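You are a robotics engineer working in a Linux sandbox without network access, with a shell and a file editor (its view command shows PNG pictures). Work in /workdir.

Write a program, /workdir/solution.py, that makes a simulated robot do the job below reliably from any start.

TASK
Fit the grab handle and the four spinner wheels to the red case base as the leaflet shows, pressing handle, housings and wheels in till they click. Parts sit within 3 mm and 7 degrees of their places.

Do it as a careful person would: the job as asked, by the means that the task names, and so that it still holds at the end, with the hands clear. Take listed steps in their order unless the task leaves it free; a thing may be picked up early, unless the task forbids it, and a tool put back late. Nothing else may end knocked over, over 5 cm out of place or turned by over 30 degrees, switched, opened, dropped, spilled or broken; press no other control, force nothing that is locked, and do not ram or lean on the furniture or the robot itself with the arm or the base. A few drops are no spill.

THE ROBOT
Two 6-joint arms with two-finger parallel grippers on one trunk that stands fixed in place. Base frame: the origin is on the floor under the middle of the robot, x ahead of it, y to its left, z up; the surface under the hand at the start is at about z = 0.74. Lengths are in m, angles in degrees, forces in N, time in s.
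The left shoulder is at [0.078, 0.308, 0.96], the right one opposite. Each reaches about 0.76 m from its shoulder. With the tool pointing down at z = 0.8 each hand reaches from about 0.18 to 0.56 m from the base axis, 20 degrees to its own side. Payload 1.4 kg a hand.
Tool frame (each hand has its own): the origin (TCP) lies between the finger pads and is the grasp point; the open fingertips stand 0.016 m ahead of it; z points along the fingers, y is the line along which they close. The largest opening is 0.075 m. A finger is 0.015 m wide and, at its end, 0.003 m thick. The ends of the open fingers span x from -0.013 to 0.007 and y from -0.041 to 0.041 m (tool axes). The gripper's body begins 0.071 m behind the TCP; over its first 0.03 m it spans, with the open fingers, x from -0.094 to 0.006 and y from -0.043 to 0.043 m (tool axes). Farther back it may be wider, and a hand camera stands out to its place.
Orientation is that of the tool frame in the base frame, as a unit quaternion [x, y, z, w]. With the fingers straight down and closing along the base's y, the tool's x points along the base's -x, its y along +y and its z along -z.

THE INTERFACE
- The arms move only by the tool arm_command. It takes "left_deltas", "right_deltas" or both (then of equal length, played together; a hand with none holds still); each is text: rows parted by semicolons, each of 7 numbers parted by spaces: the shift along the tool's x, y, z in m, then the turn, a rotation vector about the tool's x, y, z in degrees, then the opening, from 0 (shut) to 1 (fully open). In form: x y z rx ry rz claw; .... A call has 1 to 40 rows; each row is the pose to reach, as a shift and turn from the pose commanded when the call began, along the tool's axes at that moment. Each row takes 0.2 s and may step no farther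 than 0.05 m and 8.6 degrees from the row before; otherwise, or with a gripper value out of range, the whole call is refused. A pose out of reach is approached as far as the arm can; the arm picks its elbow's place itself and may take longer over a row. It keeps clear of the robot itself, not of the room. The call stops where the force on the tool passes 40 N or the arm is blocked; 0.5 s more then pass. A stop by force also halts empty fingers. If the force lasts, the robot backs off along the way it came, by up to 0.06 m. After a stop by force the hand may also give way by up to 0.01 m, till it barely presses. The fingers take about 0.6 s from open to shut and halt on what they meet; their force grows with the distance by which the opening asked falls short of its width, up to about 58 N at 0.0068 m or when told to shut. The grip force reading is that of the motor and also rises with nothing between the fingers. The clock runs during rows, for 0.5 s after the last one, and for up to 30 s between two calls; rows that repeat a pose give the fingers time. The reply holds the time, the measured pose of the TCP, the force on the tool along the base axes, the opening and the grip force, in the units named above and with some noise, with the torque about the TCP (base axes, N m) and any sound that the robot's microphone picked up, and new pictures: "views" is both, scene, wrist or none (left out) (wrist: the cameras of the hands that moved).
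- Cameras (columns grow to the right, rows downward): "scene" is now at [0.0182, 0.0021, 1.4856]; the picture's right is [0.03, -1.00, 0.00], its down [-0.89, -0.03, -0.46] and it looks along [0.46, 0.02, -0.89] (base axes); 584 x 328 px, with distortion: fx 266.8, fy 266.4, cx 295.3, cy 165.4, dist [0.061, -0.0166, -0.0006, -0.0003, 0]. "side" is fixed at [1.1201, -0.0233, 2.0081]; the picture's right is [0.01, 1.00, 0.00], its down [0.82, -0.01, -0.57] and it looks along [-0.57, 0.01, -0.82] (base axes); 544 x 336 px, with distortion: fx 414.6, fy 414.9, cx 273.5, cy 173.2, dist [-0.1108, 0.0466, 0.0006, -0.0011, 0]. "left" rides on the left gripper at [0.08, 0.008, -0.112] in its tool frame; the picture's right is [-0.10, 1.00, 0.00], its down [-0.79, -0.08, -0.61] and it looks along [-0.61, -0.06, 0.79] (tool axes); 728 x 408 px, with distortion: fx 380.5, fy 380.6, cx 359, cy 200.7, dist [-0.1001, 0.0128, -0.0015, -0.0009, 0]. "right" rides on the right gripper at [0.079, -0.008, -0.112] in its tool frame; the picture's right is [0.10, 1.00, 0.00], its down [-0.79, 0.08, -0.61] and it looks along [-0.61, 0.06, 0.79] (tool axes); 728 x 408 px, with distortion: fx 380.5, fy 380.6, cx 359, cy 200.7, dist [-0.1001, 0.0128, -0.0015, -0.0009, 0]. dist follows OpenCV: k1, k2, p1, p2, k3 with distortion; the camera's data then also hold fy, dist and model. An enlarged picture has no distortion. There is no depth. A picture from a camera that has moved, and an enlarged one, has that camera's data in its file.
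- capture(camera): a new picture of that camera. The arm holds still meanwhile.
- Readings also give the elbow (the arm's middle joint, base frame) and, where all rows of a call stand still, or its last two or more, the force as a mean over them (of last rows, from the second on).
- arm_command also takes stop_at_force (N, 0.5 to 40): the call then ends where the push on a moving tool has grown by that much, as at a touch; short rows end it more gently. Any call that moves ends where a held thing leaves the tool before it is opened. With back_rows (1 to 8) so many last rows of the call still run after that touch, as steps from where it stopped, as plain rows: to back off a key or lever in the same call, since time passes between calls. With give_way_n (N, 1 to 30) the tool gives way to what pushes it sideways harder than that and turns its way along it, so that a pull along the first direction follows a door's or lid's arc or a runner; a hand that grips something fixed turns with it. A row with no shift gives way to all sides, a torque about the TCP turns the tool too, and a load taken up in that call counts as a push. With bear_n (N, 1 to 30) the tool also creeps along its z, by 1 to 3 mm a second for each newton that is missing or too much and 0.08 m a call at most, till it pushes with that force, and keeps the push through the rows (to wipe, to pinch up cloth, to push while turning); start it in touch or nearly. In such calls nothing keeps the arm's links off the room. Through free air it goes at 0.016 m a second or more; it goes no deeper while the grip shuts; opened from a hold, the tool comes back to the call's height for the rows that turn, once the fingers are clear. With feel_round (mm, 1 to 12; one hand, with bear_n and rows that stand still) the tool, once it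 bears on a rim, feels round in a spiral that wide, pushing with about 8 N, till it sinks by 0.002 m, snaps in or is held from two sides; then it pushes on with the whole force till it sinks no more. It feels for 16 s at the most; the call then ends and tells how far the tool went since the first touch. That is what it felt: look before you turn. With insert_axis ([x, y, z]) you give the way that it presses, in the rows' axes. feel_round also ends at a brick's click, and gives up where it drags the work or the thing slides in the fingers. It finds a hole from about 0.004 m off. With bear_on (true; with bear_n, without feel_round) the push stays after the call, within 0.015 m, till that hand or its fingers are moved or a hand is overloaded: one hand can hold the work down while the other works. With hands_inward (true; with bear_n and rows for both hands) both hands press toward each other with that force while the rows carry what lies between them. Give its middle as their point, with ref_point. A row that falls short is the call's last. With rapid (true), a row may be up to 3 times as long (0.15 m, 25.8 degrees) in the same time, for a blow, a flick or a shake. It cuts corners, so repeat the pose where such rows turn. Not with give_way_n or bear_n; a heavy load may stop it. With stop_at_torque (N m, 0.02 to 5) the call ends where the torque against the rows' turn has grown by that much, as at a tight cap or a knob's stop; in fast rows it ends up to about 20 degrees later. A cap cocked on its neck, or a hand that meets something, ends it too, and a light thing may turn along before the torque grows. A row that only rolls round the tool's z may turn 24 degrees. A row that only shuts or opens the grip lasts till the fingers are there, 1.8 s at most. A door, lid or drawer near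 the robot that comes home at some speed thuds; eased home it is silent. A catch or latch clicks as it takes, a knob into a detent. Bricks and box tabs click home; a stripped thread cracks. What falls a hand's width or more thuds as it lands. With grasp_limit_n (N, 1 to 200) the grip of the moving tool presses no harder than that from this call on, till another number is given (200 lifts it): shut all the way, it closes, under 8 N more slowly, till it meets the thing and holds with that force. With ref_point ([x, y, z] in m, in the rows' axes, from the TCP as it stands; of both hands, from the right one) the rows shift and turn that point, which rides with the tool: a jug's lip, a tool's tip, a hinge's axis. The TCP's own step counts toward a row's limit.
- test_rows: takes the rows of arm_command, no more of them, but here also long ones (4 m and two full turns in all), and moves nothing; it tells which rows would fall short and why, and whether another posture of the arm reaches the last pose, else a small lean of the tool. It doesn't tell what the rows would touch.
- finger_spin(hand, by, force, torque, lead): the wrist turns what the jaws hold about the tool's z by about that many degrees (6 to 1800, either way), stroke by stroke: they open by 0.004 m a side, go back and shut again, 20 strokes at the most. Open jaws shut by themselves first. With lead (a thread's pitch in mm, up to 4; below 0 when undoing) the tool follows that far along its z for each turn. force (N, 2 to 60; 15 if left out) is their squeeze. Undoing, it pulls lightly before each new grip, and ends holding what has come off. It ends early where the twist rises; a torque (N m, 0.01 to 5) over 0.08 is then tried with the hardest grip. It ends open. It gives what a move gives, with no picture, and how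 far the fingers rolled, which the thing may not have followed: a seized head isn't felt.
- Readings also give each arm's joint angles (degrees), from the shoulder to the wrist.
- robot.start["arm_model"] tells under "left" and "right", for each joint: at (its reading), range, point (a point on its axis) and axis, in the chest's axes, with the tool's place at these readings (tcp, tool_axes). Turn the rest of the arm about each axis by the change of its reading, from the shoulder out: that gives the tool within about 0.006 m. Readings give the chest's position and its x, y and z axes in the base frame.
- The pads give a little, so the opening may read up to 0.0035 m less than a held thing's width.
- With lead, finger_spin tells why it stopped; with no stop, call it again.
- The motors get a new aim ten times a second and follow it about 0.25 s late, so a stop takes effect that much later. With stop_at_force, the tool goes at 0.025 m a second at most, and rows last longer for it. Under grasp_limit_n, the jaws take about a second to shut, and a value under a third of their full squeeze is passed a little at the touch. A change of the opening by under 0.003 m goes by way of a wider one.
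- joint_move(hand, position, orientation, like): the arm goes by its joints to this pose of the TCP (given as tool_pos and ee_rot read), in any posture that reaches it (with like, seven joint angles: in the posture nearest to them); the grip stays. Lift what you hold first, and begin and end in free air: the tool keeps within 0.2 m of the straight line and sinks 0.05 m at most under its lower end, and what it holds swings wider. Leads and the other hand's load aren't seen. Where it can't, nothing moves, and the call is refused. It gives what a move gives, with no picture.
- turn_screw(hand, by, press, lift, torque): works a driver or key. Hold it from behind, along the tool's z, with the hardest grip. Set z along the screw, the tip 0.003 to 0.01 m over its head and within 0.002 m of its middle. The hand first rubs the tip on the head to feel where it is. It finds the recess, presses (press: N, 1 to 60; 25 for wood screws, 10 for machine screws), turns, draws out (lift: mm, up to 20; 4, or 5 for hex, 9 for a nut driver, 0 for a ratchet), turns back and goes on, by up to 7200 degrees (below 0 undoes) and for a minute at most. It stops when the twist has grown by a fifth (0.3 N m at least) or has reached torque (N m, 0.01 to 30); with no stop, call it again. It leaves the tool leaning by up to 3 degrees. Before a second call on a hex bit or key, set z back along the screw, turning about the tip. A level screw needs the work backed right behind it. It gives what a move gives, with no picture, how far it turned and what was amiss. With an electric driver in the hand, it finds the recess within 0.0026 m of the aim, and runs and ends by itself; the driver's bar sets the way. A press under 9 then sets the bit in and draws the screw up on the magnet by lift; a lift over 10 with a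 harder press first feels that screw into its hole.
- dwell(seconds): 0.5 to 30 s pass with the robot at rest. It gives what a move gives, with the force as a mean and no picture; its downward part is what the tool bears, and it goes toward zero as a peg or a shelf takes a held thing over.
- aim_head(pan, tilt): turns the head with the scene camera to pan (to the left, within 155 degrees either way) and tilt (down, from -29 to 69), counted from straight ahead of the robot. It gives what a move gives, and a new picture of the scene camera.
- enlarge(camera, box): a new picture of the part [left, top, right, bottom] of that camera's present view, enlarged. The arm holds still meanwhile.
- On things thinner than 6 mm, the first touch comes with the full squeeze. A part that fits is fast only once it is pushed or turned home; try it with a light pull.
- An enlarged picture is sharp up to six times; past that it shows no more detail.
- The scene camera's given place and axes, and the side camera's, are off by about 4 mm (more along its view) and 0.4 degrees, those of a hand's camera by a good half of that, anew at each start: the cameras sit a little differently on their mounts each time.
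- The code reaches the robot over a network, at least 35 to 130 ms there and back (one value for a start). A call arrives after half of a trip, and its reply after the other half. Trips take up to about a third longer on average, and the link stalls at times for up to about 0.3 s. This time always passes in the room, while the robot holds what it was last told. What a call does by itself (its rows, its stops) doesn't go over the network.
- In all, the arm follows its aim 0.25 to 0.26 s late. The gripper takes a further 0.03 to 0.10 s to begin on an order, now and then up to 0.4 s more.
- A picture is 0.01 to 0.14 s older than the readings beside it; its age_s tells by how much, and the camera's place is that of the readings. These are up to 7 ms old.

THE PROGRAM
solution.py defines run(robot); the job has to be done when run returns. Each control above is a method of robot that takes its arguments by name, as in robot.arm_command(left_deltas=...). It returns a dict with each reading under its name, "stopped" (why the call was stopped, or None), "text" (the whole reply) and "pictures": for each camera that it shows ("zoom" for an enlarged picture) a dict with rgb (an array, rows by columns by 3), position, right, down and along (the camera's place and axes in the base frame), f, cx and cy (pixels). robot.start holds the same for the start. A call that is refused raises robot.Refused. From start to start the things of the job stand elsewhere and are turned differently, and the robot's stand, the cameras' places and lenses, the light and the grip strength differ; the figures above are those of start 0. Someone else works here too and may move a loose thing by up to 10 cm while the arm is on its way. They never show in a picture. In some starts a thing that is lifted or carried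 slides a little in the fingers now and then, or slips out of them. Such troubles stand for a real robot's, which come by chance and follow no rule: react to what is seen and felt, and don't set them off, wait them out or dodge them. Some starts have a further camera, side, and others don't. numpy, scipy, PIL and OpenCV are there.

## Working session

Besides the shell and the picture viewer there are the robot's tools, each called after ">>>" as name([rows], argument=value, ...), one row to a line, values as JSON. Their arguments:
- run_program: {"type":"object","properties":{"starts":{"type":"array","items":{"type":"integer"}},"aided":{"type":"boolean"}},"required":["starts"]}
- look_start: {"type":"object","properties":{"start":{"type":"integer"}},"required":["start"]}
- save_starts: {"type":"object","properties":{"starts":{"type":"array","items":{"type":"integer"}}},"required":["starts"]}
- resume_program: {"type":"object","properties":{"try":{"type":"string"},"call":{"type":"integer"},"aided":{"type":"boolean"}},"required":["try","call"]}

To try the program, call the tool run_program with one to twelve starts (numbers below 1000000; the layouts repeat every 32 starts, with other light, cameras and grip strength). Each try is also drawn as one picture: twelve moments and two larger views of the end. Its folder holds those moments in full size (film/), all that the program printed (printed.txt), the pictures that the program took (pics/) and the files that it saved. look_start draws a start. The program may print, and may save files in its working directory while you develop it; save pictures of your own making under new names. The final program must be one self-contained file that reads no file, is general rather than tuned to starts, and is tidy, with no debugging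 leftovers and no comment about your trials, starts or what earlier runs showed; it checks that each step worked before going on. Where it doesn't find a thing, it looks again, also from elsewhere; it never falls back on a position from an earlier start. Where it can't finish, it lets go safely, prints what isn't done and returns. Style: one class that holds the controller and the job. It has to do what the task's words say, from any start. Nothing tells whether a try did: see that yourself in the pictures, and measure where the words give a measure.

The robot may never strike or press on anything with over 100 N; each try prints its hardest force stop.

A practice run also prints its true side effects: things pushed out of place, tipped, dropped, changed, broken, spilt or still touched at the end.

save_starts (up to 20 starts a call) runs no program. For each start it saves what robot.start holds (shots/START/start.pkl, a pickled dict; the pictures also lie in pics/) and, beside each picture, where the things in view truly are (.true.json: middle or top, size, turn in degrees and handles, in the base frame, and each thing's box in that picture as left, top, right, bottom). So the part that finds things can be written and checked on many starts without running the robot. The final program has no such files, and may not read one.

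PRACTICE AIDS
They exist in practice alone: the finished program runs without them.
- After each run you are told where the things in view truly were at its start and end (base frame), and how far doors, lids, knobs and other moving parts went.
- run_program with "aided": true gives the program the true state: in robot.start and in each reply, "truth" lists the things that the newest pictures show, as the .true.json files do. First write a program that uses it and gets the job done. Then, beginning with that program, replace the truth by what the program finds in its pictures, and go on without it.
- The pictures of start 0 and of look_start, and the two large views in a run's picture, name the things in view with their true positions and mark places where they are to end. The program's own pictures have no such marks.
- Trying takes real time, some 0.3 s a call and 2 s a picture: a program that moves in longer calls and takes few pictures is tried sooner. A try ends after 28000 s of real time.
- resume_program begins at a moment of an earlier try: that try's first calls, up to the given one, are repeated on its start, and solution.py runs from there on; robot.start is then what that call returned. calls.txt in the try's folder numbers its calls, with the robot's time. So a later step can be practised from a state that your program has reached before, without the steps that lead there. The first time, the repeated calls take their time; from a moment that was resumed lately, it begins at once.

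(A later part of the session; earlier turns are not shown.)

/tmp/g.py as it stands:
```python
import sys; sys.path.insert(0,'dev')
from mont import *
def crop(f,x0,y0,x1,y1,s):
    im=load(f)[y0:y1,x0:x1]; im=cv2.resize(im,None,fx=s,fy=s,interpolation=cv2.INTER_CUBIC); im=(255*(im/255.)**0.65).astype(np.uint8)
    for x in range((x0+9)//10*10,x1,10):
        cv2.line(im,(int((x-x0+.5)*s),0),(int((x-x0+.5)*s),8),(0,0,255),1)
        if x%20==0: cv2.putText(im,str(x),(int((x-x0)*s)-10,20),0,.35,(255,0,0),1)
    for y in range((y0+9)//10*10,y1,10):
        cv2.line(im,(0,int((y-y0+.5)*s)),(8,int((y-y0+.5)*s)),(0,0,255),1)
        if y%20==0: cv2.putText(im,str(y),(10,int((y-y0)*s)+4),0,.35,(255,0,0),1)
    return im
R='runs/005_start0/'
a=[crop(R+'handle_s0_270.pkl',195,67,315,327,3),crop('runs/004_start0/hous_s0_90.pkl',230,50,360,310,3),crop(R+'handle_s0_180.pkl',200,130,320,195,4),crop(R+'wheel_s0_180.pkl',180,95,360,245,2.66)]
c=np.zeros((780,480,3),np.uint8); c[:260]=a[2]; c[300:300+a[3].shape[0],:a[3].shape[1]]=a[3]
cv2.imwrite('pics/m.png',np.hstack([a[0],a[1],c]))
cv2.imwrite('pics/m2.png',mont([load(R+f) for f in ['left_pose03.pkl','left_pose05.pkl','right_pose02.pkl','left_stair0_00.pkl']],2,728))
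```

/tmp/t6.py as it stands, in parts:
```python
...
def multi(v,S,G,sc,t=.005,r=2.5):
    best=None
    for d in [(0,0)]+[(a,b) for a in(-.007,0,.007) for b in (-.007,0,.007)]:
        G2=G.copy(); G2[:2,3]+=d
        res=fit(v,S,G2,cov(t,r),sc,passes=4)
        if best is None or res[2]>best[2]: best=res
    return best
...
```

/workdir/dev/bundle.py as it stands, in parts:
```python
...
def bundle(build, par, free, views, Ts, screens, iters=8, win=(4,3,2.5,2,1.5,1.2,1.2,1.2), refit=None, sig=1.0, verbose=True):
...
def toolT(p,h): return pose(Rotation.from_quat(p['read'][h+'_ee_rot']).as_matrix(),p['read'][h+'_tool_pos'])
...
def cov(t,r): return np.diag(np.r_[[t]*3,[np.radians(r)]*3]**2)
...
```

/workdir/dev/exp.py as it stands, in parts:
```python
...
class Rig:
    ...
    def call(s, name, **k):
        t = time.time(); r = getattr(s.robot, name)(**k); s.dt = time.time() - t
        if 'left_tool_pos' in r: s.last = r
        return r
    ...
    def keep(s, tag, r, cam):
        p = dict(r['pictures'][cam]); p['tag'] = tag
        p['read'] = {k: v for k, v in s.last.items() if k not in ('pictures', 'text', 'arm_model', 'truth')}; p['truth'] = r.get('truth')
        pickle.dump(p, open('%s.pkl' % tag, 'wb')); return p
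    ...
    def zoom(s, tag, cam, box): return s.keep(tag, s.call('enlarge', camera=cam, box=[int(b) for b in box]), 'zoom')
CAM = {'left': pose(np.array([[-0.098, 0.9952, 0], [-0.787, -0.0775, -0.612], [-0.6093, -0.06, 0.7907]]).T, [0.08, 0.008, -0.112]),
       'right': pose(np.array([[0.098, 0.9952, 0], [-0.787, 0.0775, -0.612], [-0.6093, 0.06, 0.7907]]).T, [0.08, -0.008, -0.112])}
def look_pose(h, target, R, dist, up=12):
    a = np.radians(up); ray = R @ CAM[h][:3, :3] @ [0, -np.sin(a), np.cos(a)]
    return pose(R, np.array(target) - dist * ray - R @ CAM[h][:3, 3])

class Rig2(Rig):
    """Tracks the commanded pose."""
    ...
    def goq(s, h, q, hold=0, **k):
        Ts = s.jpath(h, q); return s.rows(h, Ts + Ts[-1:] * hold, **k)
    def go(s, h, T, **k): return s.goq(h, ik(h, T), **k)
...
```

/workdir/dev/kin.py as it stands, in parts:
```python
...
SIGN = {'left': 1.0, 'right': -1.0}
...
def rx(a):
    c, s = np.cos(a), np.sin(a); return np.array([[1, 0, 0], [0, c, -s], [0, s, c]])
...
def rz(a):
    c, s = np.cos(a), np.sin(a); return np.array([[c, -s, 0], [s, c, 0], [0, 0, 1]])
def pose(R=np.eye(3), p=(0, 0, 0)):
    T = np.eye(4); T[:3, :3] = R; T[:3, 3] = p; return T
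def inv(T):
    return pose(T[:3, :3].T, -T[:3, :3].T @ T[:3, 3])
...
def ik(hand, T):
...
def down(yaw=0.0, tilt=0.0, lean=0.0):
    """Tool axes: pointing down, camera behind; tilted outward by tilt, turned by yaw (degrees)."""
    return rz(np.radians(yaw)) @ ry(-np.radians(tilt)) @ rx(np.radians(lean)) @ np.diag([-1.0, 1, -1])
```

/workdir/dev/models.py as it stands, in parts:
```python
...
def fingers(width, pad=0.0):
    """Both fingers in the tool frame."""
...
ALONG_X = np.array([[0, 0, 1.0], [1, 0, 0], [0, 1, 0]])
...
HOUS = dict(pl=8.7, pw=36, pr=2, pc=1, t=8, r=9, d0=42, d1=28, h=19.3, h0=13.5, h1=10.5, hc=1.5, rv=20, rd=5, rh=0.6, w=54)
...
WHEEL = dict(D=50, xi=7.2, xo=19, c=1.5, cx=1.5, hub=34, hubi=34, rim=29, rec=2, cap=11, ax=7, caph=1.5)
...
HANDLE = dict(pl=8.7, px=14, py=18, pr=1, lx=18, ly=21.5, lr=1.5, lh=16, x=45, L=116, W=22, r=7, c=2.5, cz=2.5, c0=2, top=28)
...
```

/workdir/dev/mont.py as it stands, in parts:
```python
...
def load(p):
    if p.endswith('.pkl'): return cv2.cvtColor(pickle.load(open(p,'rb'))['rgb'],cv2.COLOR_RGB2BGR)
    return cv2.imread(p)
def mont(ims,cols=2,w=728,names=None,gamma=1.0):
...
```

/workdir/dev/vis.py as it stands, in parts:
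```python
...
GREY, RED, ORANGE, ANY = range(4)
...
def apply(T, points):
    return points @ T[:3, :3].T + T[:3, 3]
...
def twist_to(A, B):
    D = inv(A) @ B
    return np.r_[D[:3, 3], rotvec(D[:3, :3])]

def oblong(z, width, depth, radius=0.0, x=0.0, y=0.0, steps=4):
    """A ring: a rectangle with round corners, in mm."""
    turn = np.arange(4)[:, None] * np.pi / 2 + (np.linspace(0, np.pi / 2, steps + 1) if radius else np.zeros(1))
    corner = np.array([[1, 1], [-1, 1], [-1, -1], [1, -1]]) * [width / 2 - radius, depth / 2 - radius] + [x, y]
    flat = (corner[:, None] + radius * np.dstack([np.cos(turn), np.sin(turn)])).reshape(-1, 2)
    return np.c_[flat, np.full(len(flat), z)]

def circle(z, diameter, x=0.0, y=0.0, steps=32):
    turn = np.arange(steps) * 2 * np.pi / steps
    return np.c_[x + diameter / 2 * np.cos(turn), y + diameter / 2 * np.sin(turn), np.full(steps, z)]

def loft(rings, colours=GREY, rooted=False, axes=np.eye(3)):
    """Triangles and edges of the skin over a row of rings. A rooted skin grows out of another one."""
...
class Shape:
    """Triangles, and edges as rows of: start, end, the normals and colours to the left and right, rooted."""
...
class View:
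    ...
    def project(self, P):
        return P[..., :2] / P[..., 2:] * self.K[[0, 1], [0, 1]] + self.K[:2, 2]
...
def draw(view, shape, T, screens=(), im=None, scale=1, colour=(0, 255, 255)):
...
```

View /workdir/pics/m.png

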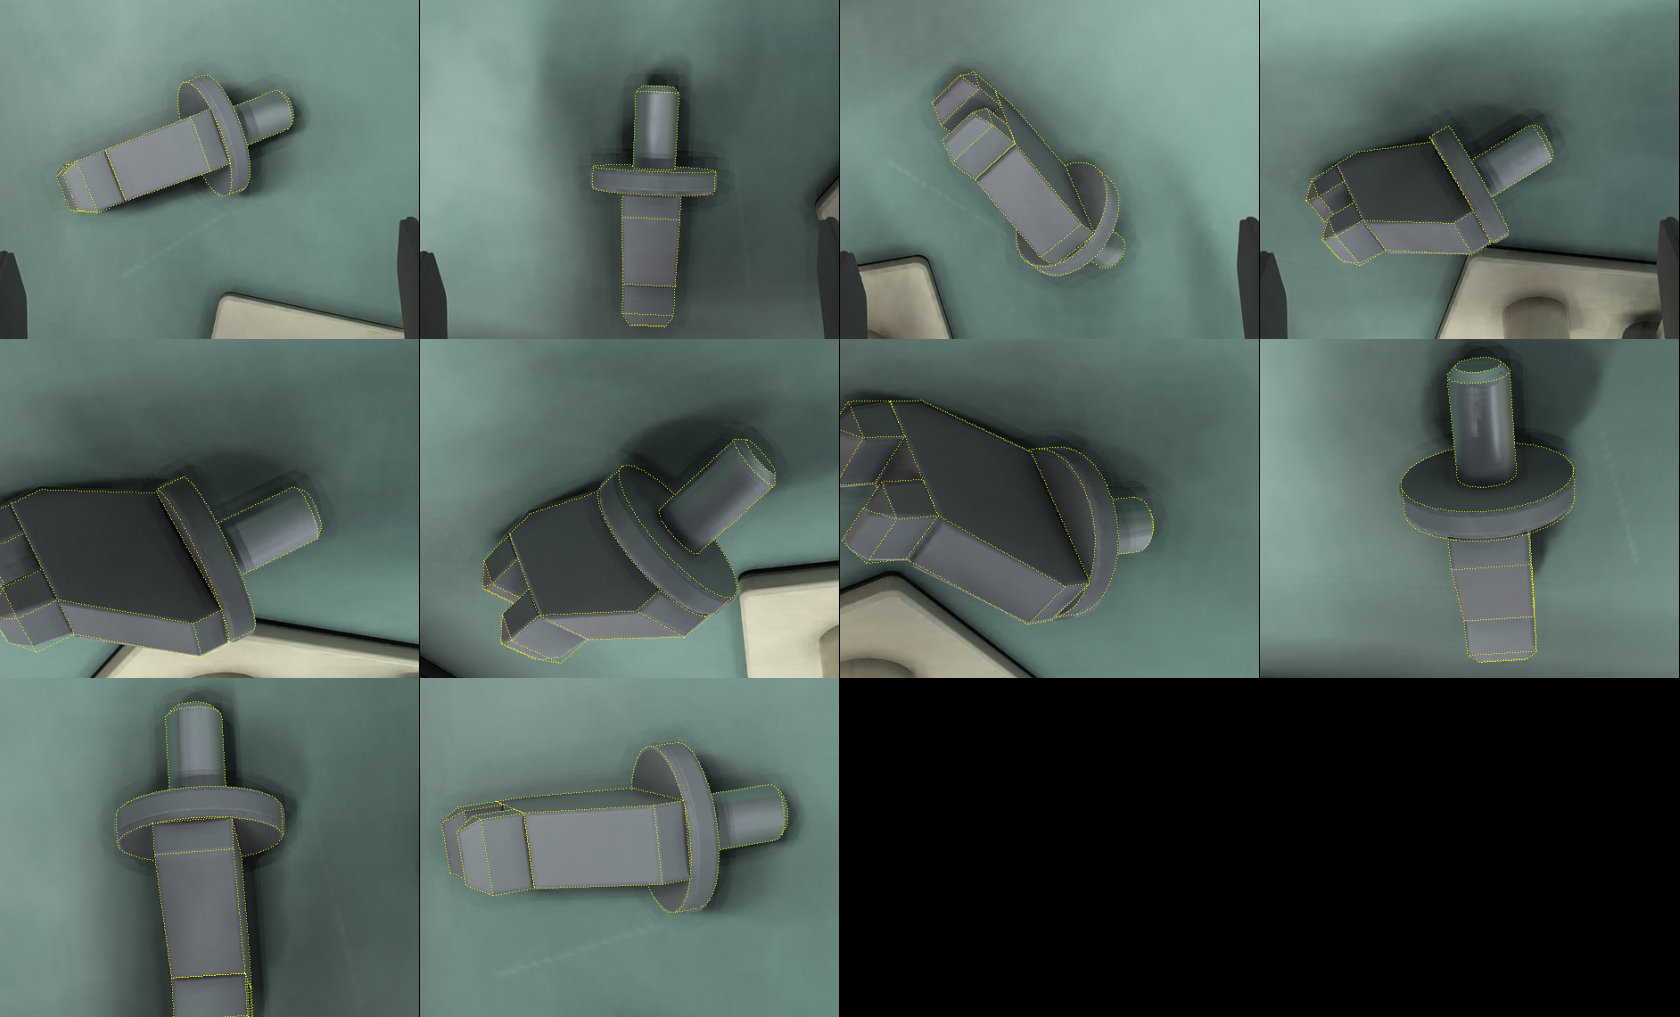

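```bash
cd /workdir; cat >> dev/models.py <<'EOF'

FORK = dict(sl=18.3, sd=10, sc=1.3, ct=5, cd=30, cc=0.6, t=13, b0=-13.2, b1=13, z1=10.3, z2=22.6, z3=28.5, t0=1.7, t1=23.5, p0=1.3, p1=23.7, slot=7.6, z4=36, top=39.7, tx=9.3, tin=2.4, tout=2.4, zi=36)
def fork(p):
    g = type('P', (), p)
    side = np.array([(g.b0, g.ct), (g.b1, g.ct), (g.t1, g.z2), (g.t1, g.z3), (g.t0, g.z3), (g.b0, g.z1)])
    skins = [loft([circle(-g.sl, g.sd - 2 * g.sc, steps=20), circle(-g.sl + g.sc, g.sd, steps=20), circle(0, g.sd, steps=20)]),
             loft([circle(0, g.cd - 2 * g.cc), circle(g.cc, g.cd), circle(g.ct - g.cc, g.cd), circle(g.ct, g.cd - 2 * g.cc)]),
             loft([np.c_[side, np.full(6, x)] for x in (-g.t / 2, g.t / 2)], axes=ALONG_X)]
    w = (g.p1 - g.p0 - g.slot) / 2
    for y, s in ((g.p0 + w / 2, 1), (g.p1 - w / 2, -1)):
        skins.append(loft([oblong(g.z3, g.t, w, 0, 0, y), oblong(g.z4, g.t, w, 0, 0, y), oblong(g.top, g.tx, w - g.tin - g.tout, 0, 0, y + s * (g.tout - g.tin) / 2)], GREY, True))
    return Shape(*skins)
EOF
cat > /tmp/t7.py <<'EOF'
import sys,time,pickle,glob; sys.path.insert(0,'/workdir/dev'); sys.path.insert(0,'/tmp')
from bundle import *; from mont import mont; from t6 import multi
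from exp import CAM
np.set_printoptions(precision=2,suppress=True,linewidth=150)
def job(build,par,fixed,items,sym=None):
    S=build(par); V=[];Ts=[];Sc=[]
    for f,h,Tw,Tt in items:
        p=pickle.load(open(f,'rb')); v=View(p)
        if Tw is None: Tw=toolT(p,h)@Tt
        sc=[apply(inv(v.T)@toolT(p,h),fingers(p['read'][h+'_width'],1.5).faces)] if '_s0' not in f else []
        G=inv(v.T)@Tw; T,H,s,n=multi(v,S,G,sc)
        if '_s0' in f: 
            sc=[apply(T@inv(Tt),fingers(p['read'][h+'_width'],3).faces)]; T,H,s,n=multi(v,S,T,sc,.003)
        print(f[-18:],'%.2f'%s,n,twist_to(G,T)*np.r_[[1000]*3,[57.3]*3])
        V.append(v);Ts.append(T);Sc.append(sc)
    for k in range(2): par=bundle(build,par,[k for k in par if k not in fixed],V,Ts,Sc,refit=cov(.001,1.5),win=(6,5,4,3,2,1.5,1.5,1.2),verbose=k==1)
    S=build(par); ims=[]
    for v,T,sc in zip(V,Ts,Sc):
        im=draw(v,S,T,sc); u=v.project(T[:3,3]).astype(int); x=np.clip(u[0]-170,0,im.shape[1]-340); y=np.clip(u[1]-160,0,im.shape[0]-320); ims.append(im[y:y+320,x:x+340])
    return ims
R3,R4,R5='runs/003_start0/','runs/004_start0/','runs/005_start0/'
Rm=rz(np.radians(-165))@rx(np.radians(-68)); TF=pose(Rm,np.array([.38,.225,.754])-Rm@[0,.0045,.011])
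job(fork,FORK,('sl','top','t','cd','zi'),[(f,'left',TF,None) for f in sorted(glob.glob(R5+'forkC*.pkl')+glob.glob(R3+'forkA?z.pkl'))])
TH=pose(rz(np.radians(-164)),(.267,.177,.7487)); Tt=inv(pose(down(16),(0.262,0.177,0.764)))@TH
ims=job(housing,HOUS,('w',),[(R3+'hous0z.pkl','left',TH,None),(R3+'hous1z.pkl','left',TH,None),(R4+'hous_pre.pkl','left',TH,None),(R4+'hous_own.pkl','left',None,Tt)]+[(R4+f'hous_s0_{a}.pkl','left',None,Tt) for a in(135,180,225)])
TW=pose(rz(np.radians(-108)),(.462,-.424,.765)); Tt=inv(pose(down(-18),(0.4614,-0.4231,0.7738)))@TW
ims+=job(wheel,WHEEL,('D','cap','caph'),[(R3+'wheel1z.pkl','right',TW,None),(R3+'wheel2z.pkl','right',TW,None),(R5+'wheel_own.pkl','right',None,Tt)]+[(R5+f'wheel_s0_{a}.pkl','right',None,Tt) for a in(135,180,225,315)])
TG=pose(rz(np.radians(88)),(.286,-.278,.7487)); Tt=inv(pose(down(88),(0.2863,-0.259,0.7786)))@TG
ims+=job(handle,HANDLE,('L','x'),[(R3+f'handle{i}z.pkl','right',TG,None) for i in (0,2)]+[(R5+f'handle_s0_{a}.pkl','right',None,Tt) for a in(135,180,225,270,315)])
cv2.imwrite('pics/m.png',mont(ims,7,260,gamma=.7))
EOF
python3 /tmp/t7.py
```

```text
start0/forkA0z.pkl 0.50 412 [ 0.68  0.41  2.46 -0.78  0.95  1.83]
start0/forkA1z.pkl 0.49 314 [-0.38 -2.54  5.83 -0.43  1.02  1.74]
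start0/forkA2z.pkl 0.45 446 [-3.45 -2.74  2.79 -1.22  0.67  1.96]
start0/forkA3z.pkl 0.48 395 [-0.14 -5.1   7.06 -0.35 -0.13  1.92]
_start0/forkC0.pkl 0.43 582 [ 1.29 -6.1   9.49  0.53  0.35  2.28]
_start0/forkC1.pkl 0.44 558 [ 0.25 -8.26  3.67 -0.26 -0.17  2.99]
_start0/forkC2.pkl 0.41 633 [ 0.26 -2.94 11.16  0.04  0.55  2.14]
_start0/forkC3.pkl 0.48 502 [-2.72 -5.38  0.17 -0.3   0.63  1.39]
_start0/forkC4.pkl 0.49 489 [ 0.67 -1.64  6.39 -0.63  1.25  1.68]
_start0/forkC5.pkl 0.47 577 [-0.59 -1.08  1.   -1.59  0.59  1.46]
support [0.6  0.64 0.53 0.68 0.58 0.5  0.51 0.5  0.6  0.57]
{'sd': 10.15, 'sc': 1.13, 'ct': 5.1, 'cc': 0.05, 'b0': -13.51, 'b1': 13.29, 'z1': 9.9, 'z2': 22.82, 'z3': 28.63, 't0': 0.72, 't1': 24.16, 'p0': 2.42, 'p1': 23.59, 'slot': 8.48, 'z4': 36.14, 'tx': 9.61, 'tin': 2.33, 'tout': 1.85}
sd [0.02 0.02 0.01 0.01 0.02 0.06 0.02 0.1  0.02 0.03 0.06 0.04 0.05 0.04 0.02 0.06 0.04 0.04]
_start0/hous0z.pkl 0.61 529 [ 1.62  5.07  1.64  0.8   1.67 -0.29]
_start0/hous1z.pkl 0.54 486 [-1.68  3.95  5.66  0.74  1.59  0.96]
tart0/hous_pre.pkl 0.61 266 [-1.11  5.47  3.    0.5   1.94  0.44]
tart0/hous_own.pkl 0.51 563 [ 5.98 -1.69  2.3   0.63  1.24  0.07]
t0/hous_s0_135.pkl 0.54 169 [ 17.71 -14.85   4.51   1.15  -0.13   1.24]
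t0/hous_s0_180.pkl 0.54 183 [27.12 -2.07  4.04  2.05  0.79  1.63]
t0/hous_s0_225.pkl 0.53 197 [21.64 13.53  2.86  1.96  2.72 -0.02]
support [0.84 0.71 0.75 0.71 0.8  0.82 0.75]
{'pl': 9.05, 'pw': 35.35, 'pr': 1.19, 'pc': 0.01, 't': 7.68, 'r': 9.01, 'd0': 42.15, 'd1': 28.68, 'h': 18.82, 'h0': 13.55, 'h1': 10.71, 'hc': 1.47, 'rv': 20.13, 'rd': 4.66, 'rh': 0.69}
sd [0.05 0.32 0.57 0.04 0.03 0.06 0.03 0.03 0.04 0.04 0.04 0.05 0.02 0.03 0.04]
start0/wheel1z.pkl 0.43 635 [ 3.18  2.32 -2.14 -0.89 -0.91  1.97]
start0/wheel2z.pkl 0.34 678 [-0.83  3.2  -2.71  1.73  0.08  1.9 ]
art0/wheel_own.pkl 0.42 483 [ 1.24  0.85 -3.88  6.35 -0.2   1.99]
0/wheel_s0_135.pkl 0.44 316 [-6.97 -9.66 -1.07  6.33  0.35 -0.52]
0/wheel_s0_180.pkl 0.49 450 [-0.44 -6.42 -2.04  5.53  0.23  0.44]
0/wheel_s0_225.pkl 0.44 307 [ 5.3  -5.02 -2.26 -2.02 -0.75  0.59]
0/wheel_s0_315.pkl 0.44 392 [ 2.89  7.89 -3.17 -3.27 -0.65 -0.38]
support [0.6  0.65 0.65 0.73 0.74 0.73 0.73]
{'xi': 7.25, 'xo': 19.36, 'c': 1.69, 'cx': 1.24, 'hub': 34.85, 'hubi': 34.99, 'rim': 30.19, 'rec': 2.02, 'ax': 7.05}
sd [0.01 0.02 0.02 0.01 0.05 0.06 0.06 0.06 0.05]
tart0/handle0z.pkl 0.58 556 [ 0.42  1.5  -3.15 -1.74 -0.59  1.64]
tart0/handle2z.pkl 0.58 510 [-1.34 -4.08 -3.81 -2.62  1.1   1.28]
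/handle_s0_135.pkl 0.56 223 [-14.52  13.91  -1.42   1.14   0.21   0.19]
/handle_s0_180.pkl 0.61 117 [-1.89 -0.26 -2.16  1.26 -0.2   0.39]
/handle_s0_225.pkl 0.56 231 [-7.23 -9.13 -2.73  1.12 -0.07 -1.25]
/handle_s0_270.pkl 0.57 298 [ 4.05 -5.56 -2.84  0.97 -0.32 -0.73]
/handle_s0_315.pkl 0.58 246 [16.47 -9.39 -3.42  0.58 -0.48  0.47]
support [0.83 0.7  0.79 0.71 0.72 0.77 0.79]
{'pl': 9.45, 'px': 13.09, 'py': 16.93, 'pr': -0.03, 'lx': 17.32, 'ly': 21.51, 'lr': 2.2, 'lh': 15.32, 'W': 22.0, 'r': 7.98, 'c': 2.66, 'cz': 3.13, 'c0': 2.39, 'top': 27.38}
sd [0.07 0.11 0.13 0.07 0.14 0.12 0.23 0.07 0.03 0.07 0.01 0.05 0.05 0.08]
```

View /workdir/pics/m.png

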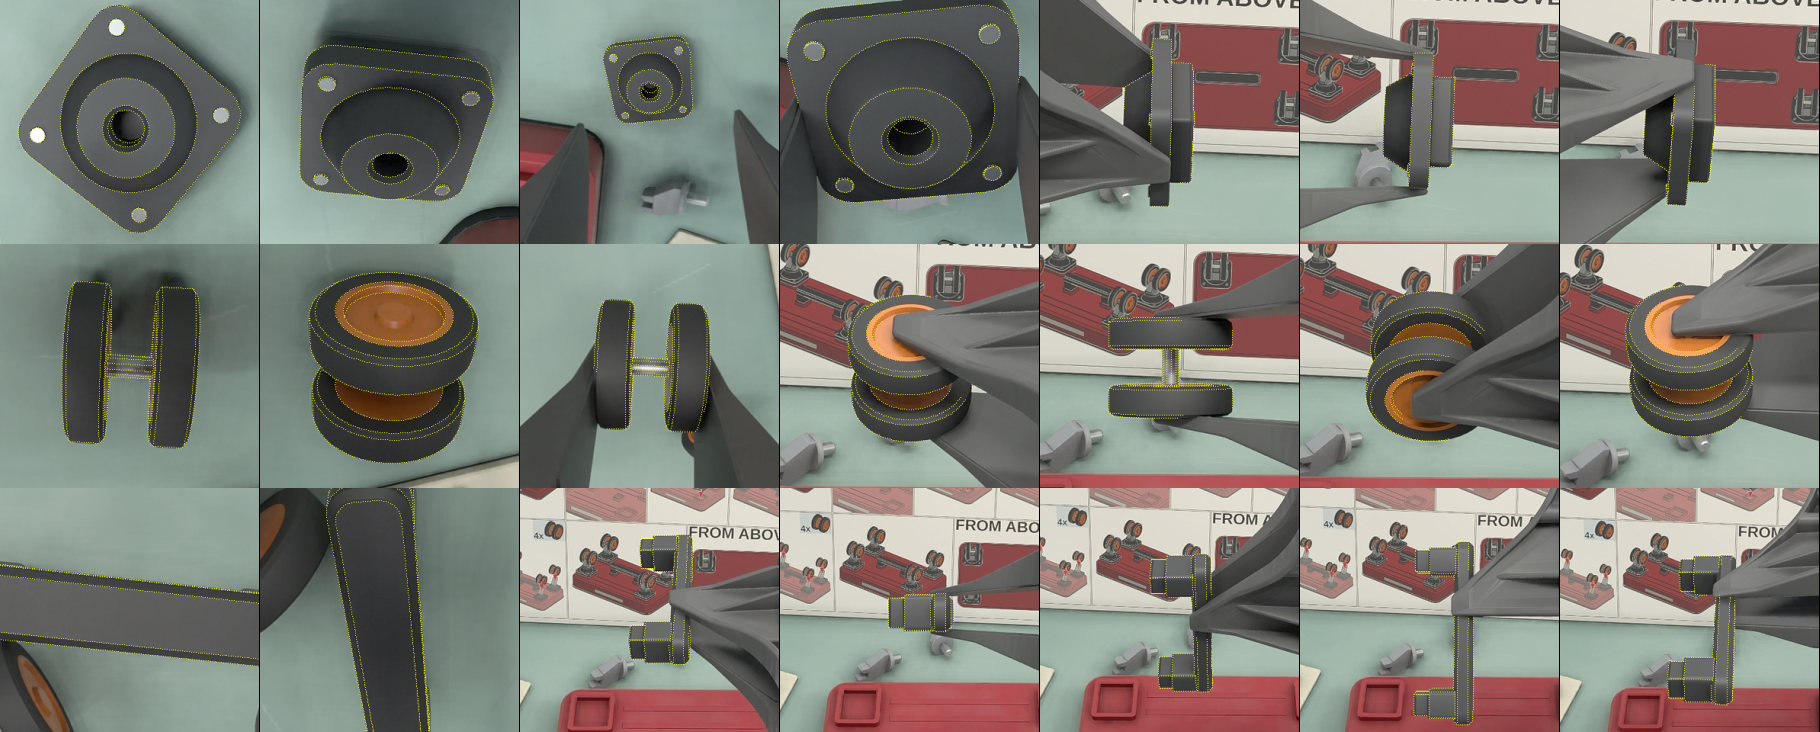

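```bash
cd /workdir
cat > solution.py <<'EOF'
import sys, os
sys.path.insert(0, '/workdir/dev')
from exp import *
np.set_printoptions(precision=3, suppress=True, linewidth=150)
def run(robot):
    g = Rig2(robot); t0 = time.time()
    for h in SIGN:
        g.goq(h, np.radians([45 * SIGN[h], -35, 135, 40, 0, 0]))
    r = g.call('aim_head', pan=0, tilt=56); sc = g.keep('scene', r, 'scene')
    w = sc['f'] * 584 / 850; hh = w * 328 / 584
    u0, u1 = max(0, sc['cx'] - 1.0 * sc['f']), min(584, sc['cx'] + 0.9 * sc['f']); v0, v1 = sc['cy'] - 0.31 * sc['f'], sc['cy'] + 0.45 * sc['f']
    for i, u in enumerate(np.linspace(u0, u1 - w, 3)):
        for j, v in enumerate(np.linspace(v0, v1 - hh, 2)):
            g.zoom(f'tile{i}{j}', 'scene', np.rint([u, v, u + w, v + hh]))
    for h in SIGN:
        s = SIGN[h]
        for i, (tgt, yaw, tilt) in enumerate([((0.42, 0.33 * s + 0.03, 0.74), 0, -12), ((0.42, 0.08 * s, 0.74), -40 * s, -5)]):
            T = look_pose(h, tgt, down(yaw, tilt), 0.36)
            if ik(h, T) is None: T = look_pose(h, tgt, down(yaw, 10), 0.36)
            g.go(h, T); g.zoom(f'{h}{i}', h, [100, 0, 620, 292])
        g.goq(h, np.radians([45 * SIGN[h], -35, 135, 40, 0, 0]))
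    print(t0, time.time() - t0)
EOF
```

```text
(no output)
```

>>> run_program(starts=[1,2,5,6])

```text
start 1: the program ran to its end; ended at 22 s after 19 calls; force stops 0; side effects: none; picture: runs/006_start1/film.png
truly, at the start (base frame, m): red case base middle [0.455, 0.08, 0.767], turned -90.0 degrees; wheel fork middle [0.394, 0.429, 0.754], turned 84.0 degrees; wheel fork middle [0.537, 0.423, 0.756], turned -174.0 degrees; wheel fork middle [0.663, 0.348, 0.754], turned -3.0 degrees; wheel fork middle [0.387, 0.4, 0.754], turned -115.0 degrees; swivel housing middle [0.306, 0.197, 0.754], turned 78.0 degrees; twin wheel middle [0.498, -0.098, 0.765], turned -64.0 degrees; swivel housing middle [0.309, 0.298, 0.754], turned -86.0 degrees; twin wheel middle [0.353, -0.3, 0.765], turned -107.0 degrees; swivel housing middle [0.304, 0.11, 0.754], turned 156.0 degrees; twin wheel middle [0.364, -0.211, 0.765], turned 53.0 degrees; swivel housing middle [0.429, 0.312, 0.754], turned -29.0 degrees; twin wheel middle [0.646, -0.297, 0.765], turned -64.0 degrees; grab handle middle [0.284, -0.264, 0.758], turned -100.0 degrees; wheel stand middle [0.506, -0.195, 0.745], turned -87.0 degrees; fork stand middle [0.55, 0.355, 0.752], turned -90.0 degrees
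truly, at the end (base frame, m): red case base middle [0.455, 0.08, 0.767], turned -90.0 degrees; wheel fork middle [0.394, 0.429, 0.754], turned 84.0 degrees; wheel fork middle [0.537, 0.423, 0.756], turned -174.0 degrees; wheel fork middle [0.663, 0.348, 0.754], turned -3.0 degrees; wheel fork middle [0.387, 0.4, 0.754], turned -115.0 degrees; swivel housing middle [0.306, 0.197, 0.754], turned 78.0 degrees; twin wheel middle [0.498, -0.098, 0.765], turned -64.0 degrees; swivel housing middle [0.309, 0.298, 0.754], turned -86.0 degrees; twin wheel middle [0.353, -0.3, 0.765], turned -107.0 degrees; swivel housing middle [0.304, 0.11, 0.754], turned 156.0 degrees; twin wheel middle [0.364, -0.211, 0.765], turned 53.0 degrees; swivel housing middle [0.429, 0.312, 0.754], turned -29.0 degrees; twin wheel middle [0.646, -0.297, 0.765], turned -64.0 degrees; grab handle middle [0.284, -0.264, 0.758], turned -100.0 degrees; fork stand middle [0.55, 0.355, 0.752], turned -90.0 degrees
1797928015.0024476 14.575085401535034

start 2: the program ran to its end; ended at 22 s after 19 calls; force stops 0; side effects: none; picture: runs/006_start2/film.png
truly, at the start (base frame, m): red case base middle [0.437, -0.068, 0.767], turned -92.0 degrees; wheel fork middle [0.504, 0.281, 0.754], turned 56.0 degrees; wheel fork middle [0.639, 0.206, 0.754], turned -178.0 degrees; wheel fork middle [0.558, 0.363, 0.754], turned -39.0 degrees; wheel fork middle [0.37, 0.17, 0.754], turned -34.0 degrees; swivel housing middle [0.384, 0.241, 0.754], turned 148.0 degrees; twin wheel middle [0.593, -0.413, 0.765], turned -19.0 degrees; swivel housing middle [0.269, 0.19, 0.754], turned -61.0 degrees; twin wheel middle [0.273, -0.486, 0.765], turned 130.0 degrees; swivel housing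 middle [0.447, 0.378, 0.754], turned -43.0 degrees; twin wheel middle [0.26, -0.308, 0.765], turned 90.0 degrees; swivel housing middle [0.282, 0.03, 0.754], turned 3.0 degrees; twin wheel middle [0.384, -0.266, 0.768], turned 140.0 degrees; grab handle middle [0.437, -0.521, 0.758], turned 52.0 degrees; fork stand middle [0.5, 0.205, 0.752], turned -90.0 degrees; wheel stand middle [0.475, -0.35, 0.745], turned -90.0 degrees
truly, at the end (base frame, m): red case base middle [0.437, -0.068, 0.767], turned -92.0 degrees; wheel fork middle [0.504, 0.281, 0.754], turned 56.0 degrees; wheel fork middle [0.639, 0.206, 0.754], turned -178.0 degrees; wheel fork middle [0.558, 0.363, 0.754], turned -39.0 degrees; wheel fork middle [0.37, 0.17, 0.754], turned -34.0 degrees; swivel housing middle [0.384, 0.241, 0.754], turned 148.0 degrees; twin wheel middle [0.593, -0.413, 0.765], turned -19.0 degrees; swivel housing middle [0.269, 0.19, 0.754], turned -61.0 degrees; twin wheel middle [0.273, -0.486, 0.765], turned 130.0 degrees; swivel housing middle [0.447, 0.378, 0.754], turned -43.0 degrees; twin wheel middle [0.26, -0.308, 0.765], turned 90.0 degrees; swivel housing middle [0.282, 0.03, 0.754], turned 3.0 degrees; twin wheel middle [0.384, -0.266, 0.768], turned 140.0 degrees; grab handle middle [0.437, -0.521, 0.758], turned 52.0 degrees; wheel stand middle [0.475, -0.35, 0.745], turned -90.0 degrees; fork stand middle [0.5, 0.205, 0.752], turned -90.0 degrees
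1797928015.0023432 14.947773933410645

start 5: the program ran to its end; ended at 22 s after 19 calls; force stops 0; side effects: none; picture: runs/006_start5/film.png
truly, at the start (base frame, m): red case base middle [0.355, -0.07, 0.767], turned -90.0 degrees; wheel fork middle [0.55, 0.142, 0.754], turned 156.0 degrees; wheel fork middle [0.568, 0.269, 0.754], turned 89.0 degrees; wheel fork middle [0.203, 0.207, 0.754], turned 15.0 degrees; wheel fork middle [0.24, 0.112, 0.754], turned -110.0 degrees; swivel housing middle [0.493, 0.339, 0.754], turned 107.0 degrees; twin wheel middle [0.425, -0.481, 0.765], turned 141.0 degrees; swivel housing middle [0.244, 0.284, 0.754], turned -152.0 degrees; twin wheel middle [0.518, -0.201, 0.765], turned 85.0 degrees; swivel housing middle [0.296, 0.134, 0.754], turned -97.0 degrees; twin wheel middle [0.609, -0.384, 0.765], turned 126.0 degrees; swivel housing middle [0.358, 0.377, 0.754], turned 132.0 degrees; twin wheel middle [0.585, -0.458, 0.765], turned -8.0 degrees; grab handle middle [0.267, -0.321, 0.758], turned -94.0 degrees; wheel stand middle [0.425, -0.35, 0.745], turned -90.0 degrees; fork stand middle [0.45, 0.205, 0.752], turned -90.0 degrees
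truly, at the end (base frame, m): red case base middle [0.355, -0.07, 0.767], turned -90.0 degrees; wheel fork middle [0.55, 0.142, 0.754], turned 156.0 degrees; wheel fork middle [0.568, 0.269, 0.754], turned 89.0 degrees; wheel fork middle [0.203, 0.207, 0.754], turned 15.0 degrees; wheel fork middle [0.24, 0.112, 0.754], turned -110.0 degrees; swivel housing middle [0.493, 0.339, 0.754], turned 107.0 degrees; twin wheel middle [0.425, -0.481, 0.765], turned 141.0 degrees; swivel housing middle [0.244, 0.284, 0.754], turned -152.0 degrees; twin wheel middle [0.518, -0.201, 0.765], turned 85.0 degrees; swivel housing middle [0.296, 0.134, 0.754], turned -97.0 degrees; twin wheel middle [0.609, -0.384, 0.765], turned 126.0 degrees; swivel housing middle [0.358, 0.377, 0.754], turned 132.0 degrees; twin wheel middle [0.585, -0.458, 0.765], turned -8.0 degrees; grab handle middle [0.267, -0.321, 0.758], turned -94.0 degrees; wheel stand middle [0.425, -0.35, 0.745], turned -90.0 degrees; fork stand middle [0.45, 0.205, 0.752], turned -90.0 degrees
1797928014.9060762 14.608344793319702

start 6: the program ran to its end; ended at 22 s after 19 calls; force stops 0; side effects: none; picture: runs/006_start6/film.png
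truly, at the start (base frame, m): red case base middle [0.521, 0.054, 0.767], turned -91.0 degrees; wheel fork middle [0.544, 0.421, 0.753], turned 136.0 degrees; wheel fork middle [0.665, 0.137, 0.754], turned -14.0 degrees; wheel fork middle [0.394, 0.225, 0.754], turned 173.0 degrees; wheel fork middle [0.614, 0.433, 0.754], turned 77.0 degrees; swivel housing middle [0.363, 0.081, 0.754], turned -121.0 degrees; twin wheel middle [0.644, -0.159, 0.771], turned 0.0 degrees; swivel housing middle [0.369, 0.339, 0.754], turned -98.0 degrees; twin wheel middle [0.593, -0.403, 0.765], turned -9.0 degrees; swivel housing middle [0.454, 0.338, 0.754], turned -59.0 degrees; twin wheel middle [0.659, -0.26, 0.771], turned 13.0 degrees; swivel housing middle [0.407, 0.451, 0.754], turned -172.0 degrees; twin wheel middle [0.38, -0.369, 0.765], turned 14.0 degrees; grab handle middle [0.371, -0.038, 0.758], turned -73.0 degrees; fork stand middle [0.6, 0.305, 0.752], turned -90.0 degrees; wheel stand middle [0.59, -0.208, 0.745], turned -79.0 degrees
truly, at the end (base frame, m): red case base middle [0.521, 0.054, 0.767], turned -91.0 degrees; wheel fork middle [0.544, 0.421, 0.753], turned 136.0 degrees; wheel fork middle [0.665, 0.137, 0.754], turned -14.0 degrees; wheel fork middle [0.394, 0.225, 0.754], turned 173.0 degrees; wheel fork middle [0.614, 0.433, 0.754], turned 77.0 degrees; swivel housing middle [0.363, 0.081, 0.754], turned -121.0 degrees; twin wheel middle [0.644, -0.159, 0.771], turned 0.0 degrees; swivel housing middle [0.369, 0.339, 0.754], turned -98.0 degrees; twin wheel middle [0.593, -0.403, 0.765], turned -9.0 degrees; swivel housing middle [0.454, 0.338, 0.754], turned -59.0 degrees; twin wheel middle [0.659, -0.26, 0.771], turned 13.0 degrees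; swivel housing middle [0.407, 0.451, 0.754], turned -172.0 degrees; twin wheel middle [0.38, -0.369, 0.765], turned 14.0 degrees; grab handle middle [0.371, -0.038, 0.758], turned -73.0 degrees
1797928014.9117386 14.503031015396118
```

```bash
cd /workdir; ls; wc -l dev/*.py; ls runs
```

```text
dev
pics
runs
shots
solution.py
start0
   32 dev/bundle.py
   76 dev/exp.py
   53 dev/kin.py
   74 dev/models.py
   18 dev/mont.py
  195 dev/vis.py
  448 total
002_start0
003_start0
004_start0
005_start0
006_start1
006_start2
006_start5
006_start6
```

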